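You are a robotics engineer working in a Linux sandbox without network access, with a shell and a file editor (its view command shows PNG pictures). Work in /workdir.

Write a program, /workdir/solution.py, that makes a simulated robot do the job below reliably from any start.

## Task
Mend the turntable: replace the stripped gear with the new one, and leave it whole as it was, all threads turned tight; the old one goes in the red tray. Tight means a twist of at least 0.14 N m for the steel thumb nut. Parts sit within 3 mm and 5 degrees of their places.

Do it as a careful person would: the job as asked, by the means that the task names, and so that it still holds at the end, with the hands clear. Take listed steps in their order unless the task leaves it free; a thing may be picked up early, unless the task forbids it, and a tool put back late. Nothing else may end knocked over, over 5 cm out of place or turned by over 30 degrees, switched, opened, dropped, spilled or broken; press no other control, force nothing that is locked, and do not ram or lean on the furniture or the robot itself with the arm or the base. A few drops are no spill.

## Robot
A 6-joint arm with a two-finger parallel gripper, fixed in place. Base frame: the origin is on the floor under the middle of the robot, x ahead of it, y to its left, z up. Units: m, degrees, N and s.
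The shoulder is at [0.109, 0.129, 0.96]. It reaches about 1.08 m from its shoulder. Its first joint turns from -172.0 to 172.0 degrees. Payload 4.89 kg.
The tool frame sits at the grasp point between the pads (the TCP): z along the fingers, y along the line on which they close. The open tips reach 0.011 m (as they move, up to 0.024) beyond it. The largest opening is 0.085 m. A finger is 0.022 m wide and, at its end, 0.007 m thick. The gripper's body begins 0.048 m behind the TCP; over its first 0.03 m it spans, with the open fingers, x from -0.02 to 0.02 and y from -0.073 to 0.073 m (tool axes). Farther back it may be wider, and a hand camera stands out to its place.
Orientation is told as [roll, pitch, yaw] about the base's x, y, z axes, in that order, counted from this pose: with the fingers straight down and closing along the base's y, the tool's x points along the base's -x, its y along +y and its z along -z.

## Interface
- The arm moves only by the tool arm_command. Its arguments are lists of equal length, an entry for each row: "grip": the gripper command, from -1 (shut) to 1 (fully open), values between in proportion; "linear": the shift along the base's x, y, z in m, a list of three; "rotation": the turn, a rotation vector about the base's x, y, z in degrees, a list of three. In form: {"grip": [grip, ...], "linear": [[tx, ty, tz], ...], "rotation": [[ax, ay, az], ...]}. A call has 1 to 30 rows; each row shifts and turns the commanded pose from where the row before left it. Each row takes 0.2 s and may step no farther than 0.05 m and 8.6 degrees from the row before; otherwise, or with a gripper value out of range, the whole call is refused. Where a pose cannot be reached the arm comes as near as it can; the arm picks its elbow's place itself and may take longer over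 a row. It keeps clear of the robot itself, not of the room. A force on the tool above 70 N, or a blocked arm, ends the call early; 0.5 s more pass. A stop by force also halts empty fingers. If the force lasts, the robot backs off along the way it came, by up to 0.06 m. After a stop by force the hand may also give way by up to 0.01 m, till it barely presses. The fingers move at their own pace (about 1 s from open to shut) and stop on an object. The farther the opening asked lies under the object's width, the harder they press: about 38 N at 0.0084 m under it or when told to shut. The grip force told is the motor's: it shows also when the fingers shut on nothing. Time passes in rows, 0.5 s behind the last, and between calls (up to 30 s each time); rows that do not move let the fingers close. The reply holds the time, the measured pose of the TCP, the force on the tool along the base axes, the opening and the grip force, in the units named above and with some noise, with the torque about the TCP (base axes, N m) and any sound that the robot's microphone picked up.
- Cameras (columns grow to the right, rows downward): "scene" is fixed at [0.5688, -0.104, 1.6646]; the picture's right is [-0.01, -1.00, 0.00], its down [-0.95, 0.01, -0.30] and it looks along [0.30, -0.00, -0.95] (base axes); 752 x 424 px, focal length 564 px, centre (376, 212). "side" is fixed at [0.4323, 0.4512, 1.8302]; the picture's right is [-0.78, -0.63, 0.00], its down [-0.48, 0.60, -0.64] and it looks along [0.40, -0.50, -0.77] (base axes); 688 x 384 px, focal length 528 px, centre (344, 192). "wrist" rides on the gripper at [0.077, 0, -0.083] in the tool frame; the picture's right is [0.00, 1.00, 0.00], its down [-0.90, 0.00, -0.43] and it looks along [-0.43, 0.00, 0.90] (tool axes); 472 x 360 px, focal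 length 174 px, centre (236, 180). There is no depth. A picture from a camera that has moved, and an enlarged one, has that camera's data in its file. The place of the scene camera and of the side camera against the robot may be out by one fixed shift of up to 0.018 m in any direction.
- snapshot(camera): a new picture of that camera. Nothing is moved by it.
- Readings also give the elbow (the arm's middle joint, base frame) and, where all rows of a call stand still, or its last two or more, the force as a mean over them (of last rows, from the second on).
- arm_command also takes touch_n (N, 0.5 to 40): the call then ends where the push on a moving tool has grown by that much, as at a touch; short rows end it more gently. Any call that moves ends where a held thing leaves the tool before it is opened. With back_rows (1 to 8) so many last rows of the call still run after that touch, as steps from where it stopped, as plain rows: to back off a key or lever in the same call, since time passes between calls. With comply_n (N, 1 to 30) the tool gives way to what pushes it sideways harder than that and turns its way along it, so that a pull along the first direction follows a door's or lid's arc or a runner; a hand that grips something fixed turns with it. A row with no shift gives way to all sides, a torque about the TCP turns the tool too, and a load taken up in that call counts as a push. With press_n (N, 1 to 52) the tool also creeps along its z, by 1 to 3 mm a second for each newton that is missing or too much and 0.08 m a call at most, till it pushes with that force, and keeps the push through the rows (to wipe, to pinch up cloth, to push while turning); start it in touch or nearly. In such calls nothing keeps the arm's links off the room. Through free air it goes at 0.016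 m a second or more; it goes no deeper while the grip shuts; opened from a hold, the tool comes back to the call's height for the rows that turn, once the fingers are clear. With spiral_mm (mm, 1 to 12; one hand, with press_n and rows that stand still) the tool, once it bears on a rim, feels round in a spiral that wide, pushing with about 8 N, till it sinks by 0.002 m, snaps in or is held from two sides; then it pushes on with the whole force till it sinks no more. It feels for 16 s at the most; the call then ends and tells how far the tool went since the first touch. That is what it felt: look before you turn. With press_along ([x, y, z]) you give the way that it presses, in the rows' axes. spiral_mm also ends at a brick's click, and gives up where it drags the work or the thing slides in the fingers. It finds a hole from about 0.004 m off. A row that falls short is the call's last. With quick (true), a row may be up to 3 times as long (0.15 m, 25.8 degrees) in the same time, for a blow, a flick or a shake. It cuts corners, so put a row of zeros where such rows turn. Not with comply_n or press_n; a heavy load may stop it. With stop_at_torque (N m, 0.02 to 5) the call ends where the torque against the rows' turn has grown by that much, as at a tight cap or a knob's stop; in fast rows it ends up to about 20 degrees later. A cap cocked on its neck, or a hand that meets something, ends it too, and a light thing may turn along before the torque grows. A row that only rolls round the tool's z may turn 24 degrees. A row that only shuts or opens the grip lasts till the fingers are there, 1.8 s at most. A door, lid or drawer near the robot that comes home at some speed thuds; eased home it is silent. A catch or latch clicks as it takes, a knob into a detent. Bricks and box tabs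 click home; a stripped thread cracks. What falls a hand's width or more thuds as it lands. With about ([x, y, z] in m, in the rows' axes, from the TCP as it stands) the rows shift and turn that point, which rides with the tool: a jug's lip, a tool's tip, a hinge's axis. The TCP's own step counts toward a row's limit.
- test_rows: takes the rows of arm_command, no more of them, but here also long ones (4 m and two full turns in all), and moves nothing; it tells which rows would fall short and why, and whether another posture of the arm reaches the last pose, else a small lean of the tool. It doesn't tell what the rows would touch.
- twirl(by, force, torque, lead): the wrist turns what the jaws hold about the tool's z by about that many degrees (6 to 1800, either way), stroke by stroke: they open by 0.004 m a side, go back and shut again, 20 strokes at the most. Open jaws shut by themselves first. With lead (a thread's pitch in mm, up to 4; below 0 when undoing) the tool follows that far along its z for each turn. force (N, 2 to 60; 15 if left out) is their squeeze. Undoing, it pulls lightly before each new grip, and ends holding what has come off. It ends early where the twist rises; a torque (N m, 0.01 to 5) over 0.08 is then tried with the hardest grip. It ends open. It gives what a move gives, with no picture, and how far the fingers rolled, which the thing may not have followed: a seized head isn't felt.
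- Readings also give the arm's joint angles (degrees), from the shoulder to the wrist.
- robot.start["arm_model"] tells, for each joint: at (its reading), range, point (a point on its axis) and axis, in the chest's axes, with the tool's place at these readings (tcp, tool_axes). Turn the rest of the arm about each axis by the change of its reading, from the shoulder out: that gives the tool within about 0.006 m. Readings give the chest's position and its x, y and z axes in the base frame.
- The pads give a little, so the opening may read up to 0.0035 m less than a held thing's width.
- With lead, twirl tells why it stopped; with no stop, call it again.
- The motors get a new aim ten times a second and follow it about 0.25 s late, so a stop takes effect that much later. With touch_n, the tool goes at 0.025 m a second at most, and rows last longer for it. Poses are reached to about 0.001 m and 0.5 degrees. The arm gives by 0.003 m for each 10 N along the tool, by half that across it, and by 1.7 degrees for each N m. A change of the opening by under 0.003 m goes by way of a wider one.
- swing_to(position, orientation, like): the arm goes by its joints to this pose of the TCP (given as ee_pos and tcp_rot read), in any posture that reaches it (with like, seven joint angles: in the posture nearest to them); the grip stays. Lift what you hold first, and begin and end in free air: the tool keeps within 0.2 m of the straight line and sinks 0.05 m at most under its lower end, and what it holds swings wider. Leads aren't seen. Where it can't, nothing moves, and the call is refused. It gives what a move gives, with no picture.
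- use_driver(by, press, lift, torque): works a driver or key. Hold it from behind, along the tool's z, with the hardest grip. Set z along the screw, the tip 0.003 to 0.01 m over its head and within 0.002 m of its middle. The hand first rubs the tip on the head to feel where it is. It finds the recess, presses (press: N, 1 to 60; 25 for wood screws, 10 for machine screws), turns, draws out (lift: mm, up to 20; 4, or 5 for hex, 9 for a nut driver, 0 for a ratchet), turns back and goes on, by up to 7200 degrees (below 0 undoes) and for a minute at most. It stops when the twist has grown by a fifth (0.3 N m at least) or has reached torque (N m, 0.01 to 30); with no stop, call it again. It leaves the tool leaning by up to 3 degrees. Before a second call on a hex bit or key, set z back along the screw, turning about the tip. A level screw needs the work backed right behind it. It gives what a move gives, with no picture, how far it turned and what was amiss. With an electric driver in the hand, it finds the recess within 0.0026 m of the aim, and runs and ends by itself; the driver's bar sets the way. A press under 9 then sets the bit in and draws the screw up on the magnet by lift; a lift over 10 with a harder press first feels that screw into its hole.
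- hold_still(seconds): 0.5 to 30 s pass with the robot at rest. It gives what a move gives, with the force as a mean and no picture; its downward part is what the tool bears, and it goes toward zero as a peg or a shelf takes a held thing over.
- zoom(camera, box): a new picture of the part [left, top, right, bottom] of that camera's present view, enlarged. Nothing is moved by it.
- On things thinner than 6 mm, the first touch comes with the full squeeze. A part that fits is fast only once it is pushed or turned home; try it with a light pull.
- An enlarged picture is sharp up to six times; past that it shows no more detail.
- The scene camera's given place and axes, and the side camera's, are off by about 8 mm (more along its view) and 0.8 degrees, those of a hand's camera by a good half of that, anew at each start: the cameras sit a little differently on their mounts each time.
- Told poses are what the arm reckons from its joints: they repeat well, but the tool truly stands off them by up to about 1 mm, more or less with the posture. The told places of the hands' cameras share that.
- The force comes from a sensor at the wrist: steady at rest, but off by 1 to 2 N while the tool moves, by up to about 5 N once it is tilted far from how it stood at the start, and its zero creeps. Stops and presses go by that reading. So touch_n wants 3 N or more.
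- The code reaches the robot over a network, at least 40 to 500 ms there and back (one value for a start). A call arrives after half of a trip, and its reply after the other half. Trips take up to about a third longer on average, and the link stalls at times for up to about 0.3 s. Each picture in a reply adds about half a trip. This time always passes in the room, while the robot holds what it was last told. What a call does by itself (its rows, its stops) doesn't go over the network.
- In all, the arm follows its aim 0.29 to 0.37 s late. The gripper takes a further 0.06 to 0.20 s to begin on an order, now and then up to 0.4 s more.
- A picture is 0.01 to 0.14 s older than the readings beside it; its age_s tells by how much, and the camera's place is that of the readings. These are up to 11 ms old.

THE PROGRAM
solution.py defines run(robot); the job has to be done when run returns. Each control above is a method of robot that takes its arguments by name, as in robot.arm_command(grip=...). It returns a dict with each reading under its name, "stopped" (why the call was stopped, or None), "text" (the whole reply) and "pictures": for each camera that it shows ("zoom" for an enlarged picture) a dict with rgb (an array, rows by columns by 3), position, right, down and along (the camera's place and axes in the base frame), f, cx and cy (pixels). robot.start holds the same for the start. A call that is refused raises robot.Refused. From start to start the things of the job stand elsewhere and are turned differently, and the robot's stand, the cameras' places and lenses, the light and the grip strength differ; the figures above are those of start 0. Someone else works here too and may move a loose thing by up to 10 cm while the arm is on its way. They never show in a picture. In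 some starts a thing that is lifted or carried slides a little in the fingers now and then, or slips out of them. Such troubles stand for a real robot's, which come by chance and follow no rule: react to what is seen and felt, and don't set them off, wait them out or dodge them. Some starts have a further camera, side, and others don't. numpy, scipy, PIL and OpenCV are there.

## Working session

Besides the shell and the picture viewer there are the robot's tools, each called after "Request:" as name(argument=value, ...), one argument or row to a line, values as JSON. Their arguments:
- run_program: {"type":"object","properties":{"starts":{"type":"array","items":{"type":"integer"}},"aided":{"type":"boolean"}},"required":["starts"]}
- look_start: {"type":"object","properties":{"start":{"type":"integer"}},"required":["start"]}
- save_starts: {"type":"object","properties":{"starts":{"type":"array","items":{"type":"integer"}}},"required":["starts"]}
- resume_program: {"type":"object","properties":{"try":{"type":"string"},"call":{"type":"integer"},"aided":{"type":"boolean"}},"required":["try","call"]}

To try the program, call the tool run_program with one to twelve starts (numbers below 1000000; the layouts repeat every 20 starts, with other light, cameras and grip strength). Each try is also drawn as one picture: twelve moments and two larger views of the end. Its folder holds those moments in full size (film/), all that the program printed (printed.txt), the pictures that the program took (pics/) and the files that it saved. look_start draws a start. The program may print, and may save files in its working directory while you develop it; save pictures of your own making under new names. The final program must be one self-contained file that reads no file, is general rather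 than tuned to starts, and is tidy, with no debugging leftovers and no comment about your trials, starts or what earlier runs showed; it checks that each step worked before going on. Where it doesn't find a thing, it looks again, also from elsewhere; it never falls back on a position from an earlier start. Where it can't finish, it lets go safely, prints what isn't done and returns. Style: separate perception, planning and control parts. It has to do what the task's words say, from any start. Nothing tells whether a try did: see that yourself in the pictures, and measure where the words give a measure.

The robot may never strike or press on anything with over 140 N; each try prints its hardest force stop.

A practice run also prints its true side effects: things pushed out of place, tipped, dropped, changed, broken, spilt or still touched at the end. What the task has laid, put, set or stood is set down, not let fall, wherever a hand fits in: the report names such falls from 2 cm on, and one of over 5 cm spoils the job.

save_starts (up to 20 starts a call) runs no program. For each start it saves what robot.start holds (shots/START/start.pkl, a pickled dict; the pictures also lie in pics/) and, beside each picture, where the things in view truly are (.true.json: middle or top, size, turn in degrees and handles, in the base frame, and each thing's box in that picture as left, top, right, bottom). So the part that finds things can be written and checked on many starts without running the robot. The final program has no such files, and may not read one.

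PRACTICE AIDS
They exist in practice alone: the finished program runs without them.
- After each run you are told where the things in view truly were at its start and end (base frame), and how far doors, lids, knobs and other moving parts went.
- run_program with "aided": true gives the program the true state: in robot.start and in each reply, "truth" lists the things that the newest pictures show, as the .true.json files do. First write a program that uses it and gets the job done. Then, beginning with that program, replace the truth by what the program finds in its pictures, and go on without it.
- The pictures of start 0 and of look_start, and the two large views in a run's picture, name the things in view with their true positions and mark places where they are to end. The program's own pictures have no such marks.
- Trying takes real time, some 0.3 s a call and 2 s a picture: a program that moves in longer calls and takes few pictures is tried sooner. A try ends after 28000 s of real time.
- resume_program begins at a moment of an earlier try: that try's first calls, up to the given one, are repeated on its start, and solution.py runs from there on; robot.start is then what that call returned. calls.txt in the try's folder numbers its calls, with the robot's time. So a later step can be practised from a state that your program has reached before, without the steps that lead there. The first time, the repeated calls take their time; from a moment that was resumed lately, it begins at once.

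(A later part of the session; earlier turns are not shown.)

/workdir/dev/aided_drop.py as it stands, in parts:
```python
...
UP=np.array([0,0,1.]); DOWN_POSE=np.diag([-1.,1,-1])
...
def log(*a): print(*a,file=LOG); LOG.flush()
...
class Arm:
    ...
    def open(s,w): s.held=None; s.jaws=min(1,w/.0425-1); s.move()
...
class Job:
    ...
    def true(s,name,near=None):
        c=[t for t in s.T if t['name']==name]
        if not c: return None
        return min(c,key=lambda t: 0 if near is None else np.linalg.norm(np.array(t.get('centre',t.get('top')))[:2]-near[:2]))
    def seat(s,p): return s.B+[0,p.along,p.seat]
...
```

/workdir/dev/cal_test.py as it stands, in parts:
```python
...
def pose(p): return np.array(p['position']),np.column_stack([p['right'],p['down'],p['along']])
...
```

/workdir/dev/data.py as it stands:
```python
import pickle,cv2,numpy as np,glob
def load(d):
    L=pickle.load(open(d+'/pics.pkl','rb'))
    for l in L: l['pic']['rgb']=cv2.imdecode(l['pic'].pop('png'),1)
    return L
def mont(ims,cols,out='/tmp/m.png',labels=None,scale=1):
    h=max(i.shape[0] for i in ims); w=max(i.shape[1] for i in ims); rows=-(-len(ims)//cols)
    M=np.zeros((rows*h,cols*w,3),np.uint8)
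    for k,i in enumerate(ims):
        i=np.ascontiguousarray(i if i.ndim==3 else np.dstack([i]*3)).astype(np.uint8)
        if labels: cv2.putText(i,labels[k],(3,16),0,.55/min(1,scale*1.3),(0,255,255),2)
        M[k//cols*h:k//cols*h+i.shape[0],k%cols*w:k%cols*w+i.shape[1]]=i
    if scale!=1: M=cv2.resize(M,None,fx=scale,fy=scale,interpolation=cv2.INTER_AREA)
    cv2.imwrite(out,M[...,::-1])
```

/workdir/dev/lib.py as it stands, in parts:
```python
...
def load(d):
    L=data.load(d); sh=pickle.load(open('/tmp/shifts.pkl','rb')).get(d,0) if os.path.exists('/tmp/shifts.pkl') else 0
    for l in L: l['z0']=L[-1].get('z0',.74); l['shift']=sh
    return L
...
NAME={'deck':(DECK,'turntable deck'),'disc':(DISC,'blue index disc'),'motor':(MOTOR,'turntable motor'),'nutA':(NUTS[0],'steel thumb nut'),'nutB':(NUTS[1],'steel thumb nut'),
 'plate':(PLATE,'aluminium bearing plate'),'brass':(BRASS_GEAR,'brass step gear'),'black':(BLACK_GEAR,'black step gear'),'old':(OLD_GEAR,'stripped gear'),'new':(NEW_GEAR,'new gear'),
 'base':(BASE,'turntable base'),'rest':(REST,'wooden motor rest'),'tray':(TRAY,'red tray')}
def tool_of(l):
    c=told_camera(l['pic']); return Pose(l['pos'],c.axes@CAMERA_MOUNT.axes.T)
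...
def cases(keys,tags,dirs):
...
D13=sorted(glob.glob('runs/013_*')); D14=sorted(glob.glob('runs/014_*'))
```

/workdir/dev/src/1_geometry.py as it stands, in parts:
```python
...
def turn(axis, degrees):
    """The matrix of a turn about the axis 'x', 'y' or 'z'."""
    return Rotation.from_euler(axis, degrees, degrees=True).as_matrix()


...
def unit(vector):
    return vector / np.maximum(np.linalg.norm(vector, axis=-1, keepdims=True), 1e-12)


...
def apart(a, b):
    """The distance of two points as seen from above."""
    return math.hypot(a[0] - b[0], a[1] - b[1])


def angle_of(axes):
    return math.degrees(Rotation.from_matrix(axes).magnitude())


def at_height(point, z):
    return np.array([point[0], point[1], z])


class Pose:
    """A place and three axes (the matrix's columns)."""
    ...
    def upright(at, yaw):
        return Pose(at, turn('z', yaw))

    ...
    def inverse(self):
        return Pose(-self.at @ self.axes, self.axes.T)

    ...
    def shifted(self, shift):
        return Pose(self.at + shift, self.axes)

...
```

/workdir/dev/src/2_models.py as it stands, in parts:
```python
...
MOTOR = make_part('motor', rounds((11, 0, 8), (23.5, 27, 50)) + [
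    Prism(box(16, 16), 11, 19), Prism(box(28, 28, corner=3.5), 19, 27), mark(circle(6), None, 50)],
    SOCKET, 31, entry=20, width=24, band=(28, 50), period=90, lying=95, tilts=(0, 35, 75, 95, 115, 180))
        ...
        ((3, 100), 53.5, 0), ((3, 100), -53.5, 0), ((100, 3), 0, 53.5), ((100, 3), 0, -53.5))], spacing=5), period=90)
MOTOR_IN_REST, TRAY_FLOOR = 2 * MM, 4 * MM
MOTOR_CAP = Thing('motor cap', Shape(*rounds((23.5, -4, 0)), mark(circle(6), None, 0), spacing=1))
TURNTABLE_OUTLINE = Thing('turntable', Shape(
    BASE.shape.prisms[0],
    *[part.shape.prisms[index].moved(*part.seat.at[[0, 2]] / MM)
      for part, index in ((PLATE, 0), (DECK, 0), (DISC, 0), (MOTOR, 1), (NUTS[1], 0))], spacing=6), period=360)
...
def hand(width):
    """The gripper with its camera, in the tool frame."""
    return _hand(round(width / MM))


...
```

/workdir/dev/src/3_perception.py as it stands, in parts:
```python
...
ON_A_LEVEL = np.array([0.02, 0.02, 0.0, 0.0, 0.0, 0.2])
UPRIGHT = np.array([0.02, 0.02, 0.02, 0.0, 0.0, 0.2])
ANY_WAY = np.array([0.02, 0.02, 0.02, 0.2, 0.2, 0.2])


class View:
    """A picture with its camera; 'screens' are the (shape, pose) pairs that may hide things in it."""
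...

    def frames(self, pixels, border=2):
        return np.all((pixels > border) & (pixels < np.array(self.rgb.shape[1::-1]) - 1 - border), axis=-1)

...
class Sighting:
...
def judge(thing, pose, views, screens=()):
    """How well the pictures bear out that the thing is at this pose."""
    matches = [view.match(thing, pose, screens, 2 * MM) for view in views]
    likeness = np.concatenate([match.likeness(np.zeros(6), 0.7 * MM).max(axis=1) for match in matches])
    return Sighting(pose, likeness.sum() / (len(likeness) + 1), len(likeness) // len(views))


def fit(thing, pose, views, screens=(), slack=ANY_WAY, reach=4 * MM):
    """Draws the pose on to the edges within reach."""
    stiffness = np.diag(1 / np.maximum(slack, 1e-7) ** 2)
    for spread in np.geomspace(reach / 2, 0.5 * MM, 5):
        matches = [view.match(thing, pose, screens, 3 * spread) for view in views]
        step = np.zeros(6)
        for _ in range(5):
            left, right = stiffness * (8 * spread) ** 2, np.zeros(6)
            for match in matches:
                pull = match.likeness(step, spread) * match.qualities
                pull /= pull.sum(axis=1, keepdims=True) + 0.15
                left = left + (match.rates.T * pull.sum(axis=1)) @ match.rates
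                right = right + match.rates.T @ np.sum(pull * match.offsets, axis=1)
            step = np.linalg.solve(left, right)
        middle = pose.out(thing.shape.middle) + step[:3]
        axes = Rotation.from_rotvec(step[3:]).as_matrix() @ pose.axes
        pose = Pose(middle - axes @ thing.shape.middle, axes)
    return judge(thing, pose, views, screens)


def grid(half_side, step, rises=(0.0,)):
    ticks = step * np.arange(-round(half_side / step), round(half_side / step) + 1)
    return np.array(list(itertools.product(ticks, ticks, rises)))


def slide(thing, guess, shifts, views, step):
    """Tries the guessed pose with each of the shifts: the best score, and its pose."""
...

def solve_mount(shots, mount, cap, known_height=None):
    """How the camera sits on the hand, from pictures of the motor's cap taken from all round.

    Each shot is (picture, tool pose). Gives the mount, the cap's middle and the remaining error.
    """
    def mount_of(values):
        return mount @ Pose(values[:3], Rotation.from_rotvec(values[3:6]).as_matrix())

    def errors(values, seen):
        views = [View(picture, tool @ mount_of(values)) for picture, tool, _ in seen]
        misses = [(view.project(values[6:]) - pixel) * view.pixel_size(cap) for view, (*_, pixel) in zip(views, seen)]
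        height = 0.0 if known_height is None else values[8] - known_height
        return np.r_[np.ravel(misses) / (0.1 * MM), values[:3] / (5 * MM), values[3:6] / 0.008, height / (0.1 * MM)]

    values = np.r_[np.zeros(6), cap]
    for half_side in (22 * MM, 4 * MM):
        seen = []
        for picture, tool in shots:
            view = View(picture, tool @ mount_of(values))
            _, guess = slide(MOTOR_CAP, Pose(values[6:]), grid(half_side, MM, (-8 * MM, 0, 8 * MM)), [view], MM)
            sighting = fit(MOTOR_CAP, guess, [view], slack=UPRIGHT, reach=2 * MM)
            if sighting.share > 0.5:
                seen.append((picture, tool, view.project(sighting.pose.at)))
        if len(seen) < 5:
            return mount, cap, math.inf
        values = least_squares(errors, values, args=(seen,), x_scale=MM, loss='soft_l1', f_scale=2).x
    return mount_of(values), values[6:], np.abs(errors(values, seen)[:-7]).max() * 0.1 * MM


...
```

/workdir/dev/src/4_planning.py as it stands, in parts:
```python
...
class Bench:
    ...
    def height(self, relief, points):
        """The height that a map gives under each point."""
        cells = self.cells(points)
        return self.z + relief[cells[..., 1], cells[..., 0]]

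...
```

View /workdir/start0/pics/000_scene.png

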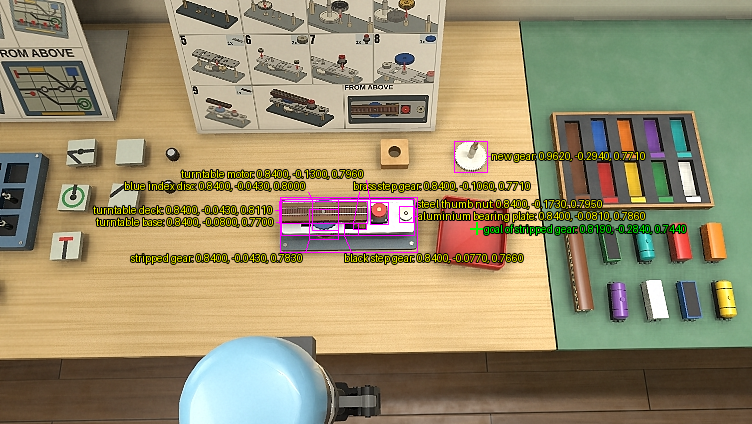

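View /workdir/start0/pics/000_wrist.png

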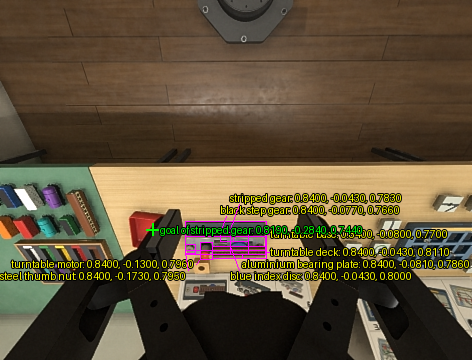

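```bash
cd /workdir; python - <<'EOF'
import re
p='dev/src/3_perception.py'; s=open(p).read()
s=s.replace('''    def frames(self, pixels, border=2):''','''    def point_at(self, pixel, z):
        """What a pixel shows, if it lies at that height."""
        ray = self.camera.axes @ np.r_[(pixel - self.centre) / self.f, 1.0]
        return self.camera.at + ray * (z - self.camera.at[2]) / min(ray[2], -0.05)

    def frames(self, pixels, border=2):''')
s=s.replace('''def solve_mount(''','''def red_spots(view):
    """The middles, in pixels, of the red blobs in a picture."""
    red, green, blue = np.log(cv2.GaussianBlur(view.rgb.astype(np.float32), (0, 0), 1.0) + 10).transpose(2, 0, 1)
    redness = red - green - np.abs(green - blue)
    _, _, stats, middles = cv2.connectedComponentsWithStats((redness > 0.35).astype(np.uint8))
    return middles[1:][stats[1:, cv2.CC_STAT_AREA] >= 8]


def spot_turntable(view):
    """Sightings of the whole turntable in one picture, best first; each red blob is tried as the motor's cap."""
    cap, proposals = MOTOR.seat.out(UP * MOTOR.shape.size[2]), []
    for pixel in red_spots(view):
        spot = view.point_at(pixel, BENCH_HEIGHT + cap[2])
        deeper = view.point_at(pixel, BENCH_HEIGHT + cap[2] - 1.0) - spot
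        shifts = np.vstack([grid(12 * MM, 3 * MM) + depth * deeper for depth in np.linspace(-0.06, 0.06, 5)])
        guesses = [Pose.upright(spot - turn('z', yaw) @ cap, yaw) for yaw in range(0, 360, 5)]
        proposals.append(max((slide(TURNTABLE_OUTLINE, guess, shifts, [view], 3 * MM) for guess in guesses),
                             key=lambda proposal: proposal[0]))
    best = sorted(proposals, key=lambda proposal: -proposal[0])[:5]
    return sorted((fit(TURNTABLE_OUTLINE, pose, [view], slack=ON_A_LEVEL, reach=6 * MM) for _, pose in best),
                  key=lambda sighting: -sighting.evidence)


def solve_mount(''')
open(p,'w').write(s)
p='dev/src/2_models.py'; s=open(p).read()
s=s.replace('''MOTOR_IN_REST, TRAY_FLOOR''','''BENCH_HEIGHT = 0.75         # of a usual table; the first look starts from it, and a touch measures it
MOTOR_IN_REST, TRAY_FLOOR''')
open(p,'w').write(s)
EOF
cat > /tmp/t5.py <<'EOF'
exec(open('/workdir/dev/lib.py').read())
import json
for s in range(int(sys.argv[1]),20,2):
    d=pickle.load(open(f'shots/{s}/start.pkl','rb'))
    tj=[t for f in glob.glob(f'shots/{s}/pics/*.true.json') for t in json.load(open(f))['things']]
    B=np.array([t for t in tj if t['name']=='turntable motor'][0]['centre'])+(0,.0496,0)
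    for cam in d['pictures']:
        t0=time.time(); v=View(d['pictures'][cam]); R=spot_turntable(v)
        print(s,cam,len(red_spots(v)),[(((r.pose.at-at_height(B,.74))*1e3).round().astype(int).tolist(),round(r.pose.yaw),round(float(r.share),2),round(float(r.evidence),1)) for r in R[:2]],round(time.time()-t0,1),flush=True)
EOF
export OMP_NUM_THREADS=1; python /tmp/t5.py 0 > /tmp/a.txt 2>&1 & python /tmp/t5.py 1 > /tmp/b.txt 2>&1; wait; cat /tmp/a.txt /tmp/b.txt | sort -n | head -70
```

```text
0 scene 8 [([-2, 18, 10], 90, 0.61, 7.5), ([270, -29, 10], -90, 0.2, -1.1)] 0.7
0 side 5 [([17, 19, 10], -270, 0.48, 4.8), ([77, -467, -50], -90, 0.24, -0.3)] 0.5
0 wrist 5 [([14, 0, -20], -269, 0.5, 4.9), ([-9, -400, -50], -185, 0.17, -1.6)] 0.5
1 scene 7 [([-19, -48, 40], 89, 0.33, 1.6), ([139, -460, -50], 0, 0.27, 0.3)] 0.7
1 side 5 [([10, -27, -20], 90, 0.44, 3.9), ([-169, -379, 70], -145, 0.14, -2.3)] 0.5
1 wrist 4 [([9, -3, -20], -270, 0.46, 4.1), ([-61, -471, 10], -90, 0.26, 0.1)] 0.4
2 scene 8 [([23, 7, -20], 90, 0.55, 6.5), ([236, -79, -50], 90, 0.22, -0.6)] 0.7
2 side 6 [([12, 16, 10], -269, 0.53, 6.0), ([77, -470, -50], -89, 0.2, -1.1)] 0.6
2 wrist 4 [([182, -72, -20], -270, 0.24, -0.2), ([-11, 7, 10], -268, 0.24, -0.3)] 0.4
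3 scene 7 [([-15, 18, 10], -270, 0.6, 7.4), ([215, -60, -50], -269, 0.24, -0.2)] 0.6
3 side 4 [([-9, 8, 10], -269, 0.6, 7.7), ([205, 54, 40], 75, 0.16, -2.0)] 0.4
3 wrist 3 [([36, -39, -50], -89, 0.2, -1.0), ([-77, -139, 70], 90, 0.16, -1.6)] 0.3
4 scene 6 [([7, -14, 10], -269, 0.63, 7.9), ([36, -428, 70], -89, 0.17, -1.7)] 0.6
4 side 5 [([3, -28, 10], 89, 0.41, 3.3), ([-132, -622, 70], -97, 0.21, -0.4)] 0.5
4 wrist 4 [([27, 3, -20], 88, 0.25, -0.0), ([-144, -359, 40], -181, 0.24, -0.3)] 0.4
5 scene 6 [([0, -6, 10], 90, 0.56, 6.3), ([29, -449, 40], -91, 0.17, -1.6)] 0.6
5 side 6 [([5, -5, 10], -270, 0.47, 4.6), ([63, -485, -50], -88, 0.19, -1.2)] 0.6
5 wrist 2 [([-35, -372, -20], -169, 0.18, -1.5), ([-84, -115, 70], -14, 0.09, -3.4)] 0.2
6 scene 6 [([9, 10, 10], 90, 0.54, 6.1), ([233, -137, -50], 89, 0.22, -0.6)] 0.5
6 side 6 [([-1, 7, 10], -270, 0.41, 3.6), ([57, -475, -50], -89, 0.22, -0.7)] 0.6
6 wrist 5 [([30, -429, 10], 1, 0.27, 0.3), ([227, -141, -50], 88, 0.23, -0.4)] 0.5
7 scene 6 [([-7, 4, 10], 89, 0.55, 6.2), ([211, -124, -50], 76, 0.18, -1.5)] 0.6
7 side 6 [([0, -8, 10], 89, 0.46, 4.3), ([162, -169, 10], -267, 0.18, -1.4)] 0.6
7 wrist 5 [([13, -3, -20], 89, 0.46, 4.1), ([205, -128, -50], 88, 0.2, -1.0)] 0.5
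8 scene 6 [([-23, -3, 10], 90, 0.56, 6.3), ([170, -83, 10], 89, 0.2, -1.1)] 0.6
8 side 5 [([-11, -1, 10], 90, 0.37, 2.4), ([167, -157, -50], -182, 0.14, -2.2)] 0.5
8 wrist 6 [([41, -22, -50], -90, 0.3, 1.0), ([-8, 0, 10], -270, 0.29, 0.7)] 0.6
9 scene 7 [([-20, -7, 40], 90, 0.52, 5.7), ([214, -124, -50], -268, 0.23, -0.4)] 0.6
9 side 5 [([-15, -2, -20], -270, 0.6, 7.2), ([-2, -432, 10], -178, 0.2, -1.0)] 0.5
9 wrist 3 [([-1, 6, 10], -270, 0.28, 0.7), ([5, -257, 40], 11, 0.13, -2.4)] 0.3
10 scene 8 [([-4, 15, 10], 90, 0.57, 6.5), ([32, -455, 10], -90, 0.19, -1.2)] 0.7
10 side 7 [([4, 14, 10], -270, 0.47, 4.4), ([247, 556, -50], -180, 0.14, -1.4)] 0.6
10 wrist 5 [([-10, -8, 10], -269, 0.34, 1.8), ([179, -119, -20], -269, 0.22, -0.6)] 0.5
11 scene 8 [([1, 15, 10], -270, 0.44, 3.9), ([20, -40, -50], -89, 0.31, 1.2)] 0.8
11 side 5 [([-4, -11, 10], 90, 0.47, 4.5), ([-35, -613, 70], 0, 0.35, 1.2)] 0.5
11 wrist 4 [([6, -14, -20], 89, 0.37, 2.3), ([-18, -419, -50], -181, 0.23, -0.4)] 0.4
12 scene 7 [([-6, 8, 10], -270, 0.53, 5.9), ([53, -489, -50], -89, 0.17, -1.7)] 0.7
12 side 5 [([-4, -9, 10], -270, 0.46, 4.3), ([-33, -595, 10], -80, 0.19, -0.7)] 0.5
12 wrist 3 [([-10, 4, 10], 88, 0.26, 0.1), ([-172, 588, 40], -269, 0.18, -1.1)] 0.3
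13 scene 7 [([14, -29, 10], -270, 0.41, 3.3), ([21, -11, -20], -89, 0.24, -0.2)] 0.7
13 side 5 [([-11, -20, 10], 89, 0.34, 1.9), ([-62, -616, 70], 0, 0.32, 0.9)] 0.5
13 wrist 2 [([-127, -194, 70], -180, 0.18, -1.3), ([-118, -45, 70], 73, 0.1, -2.9)] 0.2
14 scene 6 [([18, 9, -20], 90, 0.47, 4.4), ([3, -502, 10], -87, 0.2, -0.6)] 0.6
14 side 7 [([5, -11, 10], -270, 0.39, 2.8), ([-62, 37, 70], -79, 0.19, -1.3)] 0.6
14 wrist 5 [([17, 6, -20], 89, 0.38, 2.5), ([259, -93, -50], 55, 0.14, -2.3)] 0.5
15 scene 7 [([1, 15, 10], -269, 0.54, 6.1), ([215, -114, -50], -270, 0.22, -0.5)] 0.7
15 side 5 [([6, 17, 10], 90, 0.47, 4.8), ([58, -467, -50], -90, 0.22, -0.7)] 0.5
15 wrist 5 [([-9, -20, 10], -269, 0.27, 0.4), ([-124, -351, 70], -180, 0.21, -0.7)] 0.5
16 scene 5 [([6, 8, 10], 89, 0.57, 6.6), ([31, -416, 40], -90, 0.18, -1.6)] 0.5
16 side 4 [([25, 24, -20], 89, 0.48, 4.7), ([292, -106, -50], 30, 0.17, -1.7)] 0.4
16 wrist 4 [([-2, 1, 10], 90, 0.48, 4.6), ([31, -22, -50], -91, 0.27, 0.4)] 0.4
17 scene 7 [([-2, -6, 10], -270, 0.52, 5.6), ([197, -122, -20], 86, 0.21, -0.8)] 0.7
17 side 6 [([-10, -11, 10], 90, 0.45, 4.2), ([78, -408, -20], 1, 0.23, -0.5)] 0.6
17 wrist 4 [([10, -5, -20], -269, 0.44, 3.8), ([-93, -380, -20], -175, 0.19, -1.3)] 0.4
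18 scene 8 [([19, -11, -20], 90, 0.51, 5.7), ([-100, -552, -50], -180, 0.18, -1.2)] 0.7
18 side 6 [([19, -8, 10], 90, 0.5, 5.4), ([76, -502, -50], -89, 0.22, -0.6)] 0.6
18 wrist 4 [([-252, -385, 70], -182, 0.18, -1.3), ([-26, 1, 10], -266, 0.16, -1.8)] 0.4
19 scene 7 [([-20, 13, 10], 89, 0.43, 3.7), ([76, -40, 40], -89, 0.17, -1.6)] 0.7
19 side 5 [([-13, 14, 10], 90, 0.53, 5.8), ([-87, -579, 40], -88, 0.22, -0.3)] 0.5
19 wrist 5 [([-10, 7, 10], -270, 0.33, 1.6), ([111, -408, -50], 0, 0.31, 1.3)] 0.5
```

```bash
cd /workdir
python - <<'EOF'
p='dev/src/3_perception.py'; s=open(p).read()
s=s.replace('''    stiffness = np.diag(1 / np.maximum(slack, 1e-7) ** 2)
''','''    stiffness = np.diag(1 / np.maximum(slack, 1e-7) ** 2)
    if not thing.period:
        stiffness[3:, 3:] += 1e6 * np.outer(pose.axes[:, 2], pose.axes[:, 2])
''')
s=s.replace('''ANY_WAY = np.array([0.02, 0.02, 0.02, 0.2, 0.2, 0.2])
''','''ANY_WAY = np.array([0.02, 0.02, 0.02, 0.2, 0.2, 0.2])
BETWEEN_PADS = np.array([0.005, 0.001, 0.02, 0.0, 0.2, 0.0])
''')
open(p,'w').write(s)
EOF
cat > /tmp/t6.py <<'EOF'
exec(open('/workdir/dev/lib.py').read())
import collections
R=collections.defaultdict(list); rng=np.random.default_rng(0)
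keys=['deck','disc','motor','nutA','nutB','plate','brass','black','old','new']
for d,l,key,v,P,t,oth in cases(keys,['held','around','hover','parked','seated'],D13[int(sys.argv[1])::2]):
    th=NAME[key][0]; tag=l['tag'].split()[0]; k=key[:3] if key[:3]=='nut' else key
    if tag=='held':
        T=tool_of(l); vv=View(l['pic'],mount_of(d),[(hand(l['w']),Pose(np.zeros(3)))]); g=T.inverse()@P
        s=fit(th,g,[vv],slack=BETWEEN_PADS); dm=s.pose.out(th.shape.middle)-g.out(th.shape.middle); los=unit(g.out(th.shape.middle)-vv.camera.at)
        R[k,tag].append((s.share,judge(th,g,[vv]).share,np.linalg.norm(dm-los*(dm@los))*1e3,abs(dm@los)*1e3,angle_of(s.pose.axes@g.axes.T)))
    else:
        s=fit(th,P,[v],oth,ON_A_LEVEL); f=[]
        for r in (.009,.015,.025):
            a=rng.uniform(0,6.3); q=fit(th,P.shifted([r*np.cos(a),r*np.sin(a),0]),[v],oth,ON_A_LEVEL); f.append(q.share if apart(q.pose.at,P.at)>.002 else 0)
        R[k,tag].append((s.share,apart(s.pose.at,P.at)*1e3,*f))
pickle.dump(dict(R),open(f'/tmp/r6_{sys.argv[1]}.pkl','wb'))
EOF
export OMP_NUM_THREADS=1; python /tmp/t6.py 0 & python /tmp/t6.py 1; wait
python - <<'EOF'
import pickle,numpy as np
np.set_printoptions(precision=2,suppress=True,linewidth=190)
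A=[pickle.load(open(f'/tmp/r6_{i}.pkl','rb')) for i in (0,1)]
for k in sorted(set(A[0])|set(A[1]),key=lambda k:k[::-1]):
    a=np.array(A[0].get(k,[])+A[1].get(k,[])); print(k,len(a),'min',a.min(0)[:2],'med',np.median(a,0),'max',a.max(0))
EOF
```

```text
('black', 'around') 22 min [0. 0.] med [0.55 0.38 0.   0.11 0.12] max [0.69 0.83 0.27 0.29 0.23]
('brass', 'around') 22 min [0.49 0.02] med [0.57 0.26 0.12 0.12 0.11] max [0.62 0.91 0.38 0.2  0.17]
('deck', 'around') 22 min [0.79 0.04] med [0.84 0.22 0.54 0.53 0.45] max [0.88 0.55 0.87 0.86 0.81]
('disc', 'around') 21 min [0.67 0.11] med [0.7  0.41 0.   0.13 0.09] max [0.81 0.99 0.18 0.2  0.22]
('motor', 'around') 21 min [0.81 0.17] med [0.84 0.62 0.3  0.18 0.24] max [0.85 1.15 0.51 0.34 0.45]
('new', 'around') 11 min [0.51 0.23] med [0.55 0.5  0.21 0.19 0.2 ] max [0.58 1.16 0.27 0.33 0.27]
('nut', 'around') 21 min [0. 0.] med [0.78 0.45 0.18 0.13 0.13] max [0.81 0.79 0.31 0.23 0.33]
('old', 'around') 11 min [0.54 0.03] med [0.57 0.31 0.21 0.23 0.23] max [0.62 0.62 0.25 0.25 0.28]
('plate', 'around') 21 min [0.86 0.11] med [0.89 0.35 0.31 0.23 0.23] max [0.92 1.25 0.6  0.55 0.55]
('black', 'held') 21 min [0.51 0.33] med [0.56 0.45 0.5  0.78 1.08] max [0.63 0.57 0.96 2.48 1.53]
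('brass', 'held') 22 min [0.49 0.23] med [0.57 0.46 0.36 0.96 1.25] max [0.59 0.56 1.18 1.91 2.83]
('deck', 'held') 21 min [0.78 0.54] med [0.81 0.72 0.47 0.41 0.53] max [0.84 0.83 0.95 1.05 2.46]
('disc', 'held') 21 min [0.64 0.48] med [0.67 0.6  0.47 0.93 0.55] max [0.7  0.67 0.89 1.77 1.67]
('motor', 'held') 21 min [0.71 0.46] med [0.77 0.63 0.44 0.93 1.4 ] max [0.84 0.78 0.82 1.76 2.17]
('new', 'held') 11 min [0.43 0.39] med [0.52 0.42 0.43 2.17 1.1 ] max [0.55 0.49 1.32 3.25 3.68]
('nut', 'held') 42 min [0.6  0.35] med [0.68 0.54 0.66 3.55 1.32] max [0.78 0.63 1.29 4.62 2.2 ]
('old', 'held') 10 min [0.42 0.28] med [0.45 0.4  0.75 1.03 0.4 ] max [0.5  0.47 3.24 2.42 5.79]
('plate', 'held') 21 min [0.79 0.5 ] med [0.86 0.73 0.66 0.34 0.24] max [0.88 0.82 1.72 1.03 0.73]
('black', 'hover') 12 min [0. 0.] med [0.61 0.5  0.   0.09 0.06] max [0.63 1.51 0.24 0.2  0.09]
('brass', 'hover') 11 min [0.57 0.17] med [0.59 0.47 0.12 0.11 0.09] max [0.63 1.68 0.22 0.15 0.12]
('deck', 'hover') 10 min [0.62 0.29] med [0.68 0.63 0.42 0.42 0.34] max [0.7  1.11 0.47 0.6  0.58]
('disc', 'hover') 10 min [0.71 0.33] med [0.75 0.57 0.   0.08 0.08] max [0.77 0.98 0.   0.22 0.1 ]
('motor', 'hover') 11 min [0.84 0.15] med [0.85 0.7  0.24 0.21 0.14] max [0.87 1.16 0.42 0.28 0.18]
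('new', 'hover') 12 min [0.57 0.04] med [0.59 0.57 0.11 0.12 0.09] max [0.63 1.31 0.18 0.15 0.12]
('nut', 'hover') 22 min [0. 0.] med [0.78 0.51 0.13 0.08 0.08] max [0.82 1.49 0.32 0.12 0.13]
('plate', 'hover') 10 min [0.88 0.28] med [0.9  0.47 0.27 0.21 0.18] max [0.94 1.15 0.5  0.52 0.47]
('black', 'parked') 11 min [0.6  0.39] med [0.61 0.64 0.   0.08 0.07] max [0.62 0.96 0.08 0.14 0.09]
('brass', 'parked') 11 min [0.57 0.06] med [0.59 0.41 0.12 0.12 0.08] max [0.63 0.86 0.16 0.15 0.11]
('deck', 'parked') 11 min [0.59 0.27] med [0.68 0.72 0.44 0.42 0.25] max [0.71 1.02 0.49 0.55 0.55]
('disc', 'parked') 11 min [0.7  0.21] med [0.75 0.53 0.   0.08 0.08] max [0.77 0.95 0.   0.1  0.09]
('motor', 'parked') 11 min [0.84 0.12] med [0.86 0.54 0.23 0.23 0.16] max [0.87 1.01 0.33 0.29 0.22]
('new', 'parked') 1 min [0.58 0.08] med [0.58 0.08 0.   0.12 0.11] max [0.58 0.08 0.   0.12 0.11]
('nut', 'parked') 22 min [0.76 0.17] med [0.78 0.47 0.12 0.08 0.09] max [0.83 0.98 0.33 0.14 0.13]
('old', 'parked') 10 min [0.56 0.35] med [0.58 0.48 0.13 0.15 0.11] max [0.61 1.14 0.16 0.25 0.18]
('plate', 'parked') 11 min [0.87 0.22] med [0.91 0.44 0.27 0.23 0.15] max [0.94 0.93 0.51 0.5  0.41]
('black', 'seated') 10 min [0.43 0.15] med [0.46 0.38 0.   0.09 0.08] max [0.5  0.58 0.   0.11 0.14]
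('brass', 'seated') 10 min [0.43 0.09] med [0.44 0.59 0.   0.08 0.08] max [0.46 1.02 0.29 0.11 0.16]
('deck', 'seated') 10 min [0.73 0.91] med [0.75 1.24 0.56 0.43 0.38] max [0.79 2.64 0.71 0.71 0.4 ]
('disc', 'seated') 10 min [0.64 0.07] med [0.66 0.3  0.   0.12 0.09] max [0.71 0.68 0.   0.23 0.2 ]
('motor', 'seated') 10 min [0.75 0.28] med [0.78 0.46 0.21 0.16 0.13] max [0.82 1.01 0.45 0.37 0.28]
('new', 'seated') 10 min [0.52 0.26] med [0.56 0.45 0.   0.12 0.11] max [0.61 0.77 0.11 0.15 0.17]
('nut', 'seated') 20 min [0.53 0.16] med [0.61 0.34 0.15 0.12 0.14] max [0.67 0.71 0.25 0.22 0.28]
('plate', 'seated') 10 min [0.82 0.13] med [0.85 0.4  0.39 0.27 0.18] max [0.89 0.63 0.57 0.49 0.45]
```

```bash
cd /workdir; grep -n "wide\|close" dev/aided_drop.py | head -20; cat dev/data.py; grep -h "put motor\|fit \|spiral [a-z]" runs/013_*/log.txt | grep -v "^   t" | awk '{k=$1" "$2; a[k]=a[k]" "$3} END{for(k in a) print k, a[k]}' | sort | cut -c1-200 | head -30; grep -h "^  twirl" runs/013_start28/log.txt | cut -c1-600 | head -3; grep -h "^  pull" runs/013_*/log.txt | awk '{printf "%s ",$2}' | cut -c1-400
```

```text
200:        def views(p,xy,tag,wide):
202:            if wide:
203:                for yaw in(-90,0,90): a.move(np.r_[xy,s.z0+.19],spin(yaw)); s.shot(f'wide {tag} {p.name}',np.r_[xy,s.z0+.02],.16)
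207:            for yaw in(90,0,-90): a.move(np.r_[c[:2],s.z0+.135],spin(yaw)); s.shot(f'close {tag} {p.name}',c,.15 if p in(DECK,PLATE) else .06)
224:            wide=.053 if p is OLD else p.grip; a.jaws=min(1,(max(wide,p.height*(t['tilt']>40))+.02)/.0425-1)
import pickle,cv2,numpy as np,glob
def load(d):
    L=pickle.load(open(d+'/pics.pkl','rb'))
    for l in L: l['pic']['rgb']=cv2.imdecode(l['pic'].pop('png'),1)
    return L
def mont(ims,cols,out='/tmp/m.png',labels=None,scale=1):
    h=max(i.shape[0] for i in ims); w=max(i.shape[1] for i in ims); rows=-(-len(ims)//cols)
    M=np.zeros((rows*h,cols*w,3),np.uint8)
    for k,i in enumerate(ims):
        i=np.ascontiguousarray(i if i.ndim==3 else np.dstack([i]*3)).astype(np.uint8)
        if labels: cv2.putText(i,labels[k],(3,16),0,.55/min(1,scale*1.3),(0,255,255),2)
        M[k//cols*h:k//cols*h+i.shape[0],k%cols*w:k%cols*w+i.shape[1]]=i
    if scale!=1: M=cv2.resize(M,None,fx=scale,fy=scale,interpolation=cv2.INTER_AREA)
    cv2.imwrite(out,M[...,::-1])
fit black  0.2 -0.1 -0.2 0.0 0.0 0.0 0.0 34.4 0.0 0.1
fit brass  0.0 0.4 27.1 4.7 0.7 -0.1 -0.1 26.8 0.2 0.0
fit deck  0.1 -0.1 0.1 0.3 0.0 0.1 0.0 9.9 0.2 0.3
fit disc  0.1 -0.0 0.3 -0.1 -0.2 0.1 0.0 0.1 -0.1 0.0
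fit motor  0.1 0.1 5.9 6.1 0.2 0.1 -0.1 -0.2 0.3 0.0
fit new  0.0 0.0 19.6 0.0 0.1 -0.1 -0.1 19.3 0.0 -0.3
fit nutA  -0.1 -0.2 4.8 0.2 -0.2 -0.3 -0.1 4.8 0.1 0.0
fit nutB  -0.0 -0.1 5.3 0.1 0.0 -0.3 0.1 -0.1 -0.4 -0.2
fit plate  -0.1 0.1 0.3 -0.0 0.2 -0.0 0.0 19.0 0.2 0.5
put motor  -0.1 0.1 0.0 0.0 0.1 -0.1 0.0 -0.1 0.0 0.4 0.1
spiral black  -0.1
spiral brass  0.3 -0.1 -0.3
spiral deck  -0.1
spiral motor  -0.1 0.1
spiral new  -0.2 0.0
spiral nutA  0.0 -0.1
spiral nutB  0.0
spiral plate  0.3
-0.6 0.0 -7.7 -7.1 -0.5 0.1 -7.5 -7.7 -0.3 -1.1 -5.7 -5.6 -0.5 -0.4 -6.8 -6.7 -0.5 0.2 -7.6 -6.7 -0.5 -0.5 -6.5 -6.2 -1.8 -1.2 -0.9 -0.4 -5.3 -6.6 -0.8 0.1 -3.6 -5.3 -1.0 -0.4 -4.5 -4.6 -0.7 -0.5 -5.6 -7.7 
```

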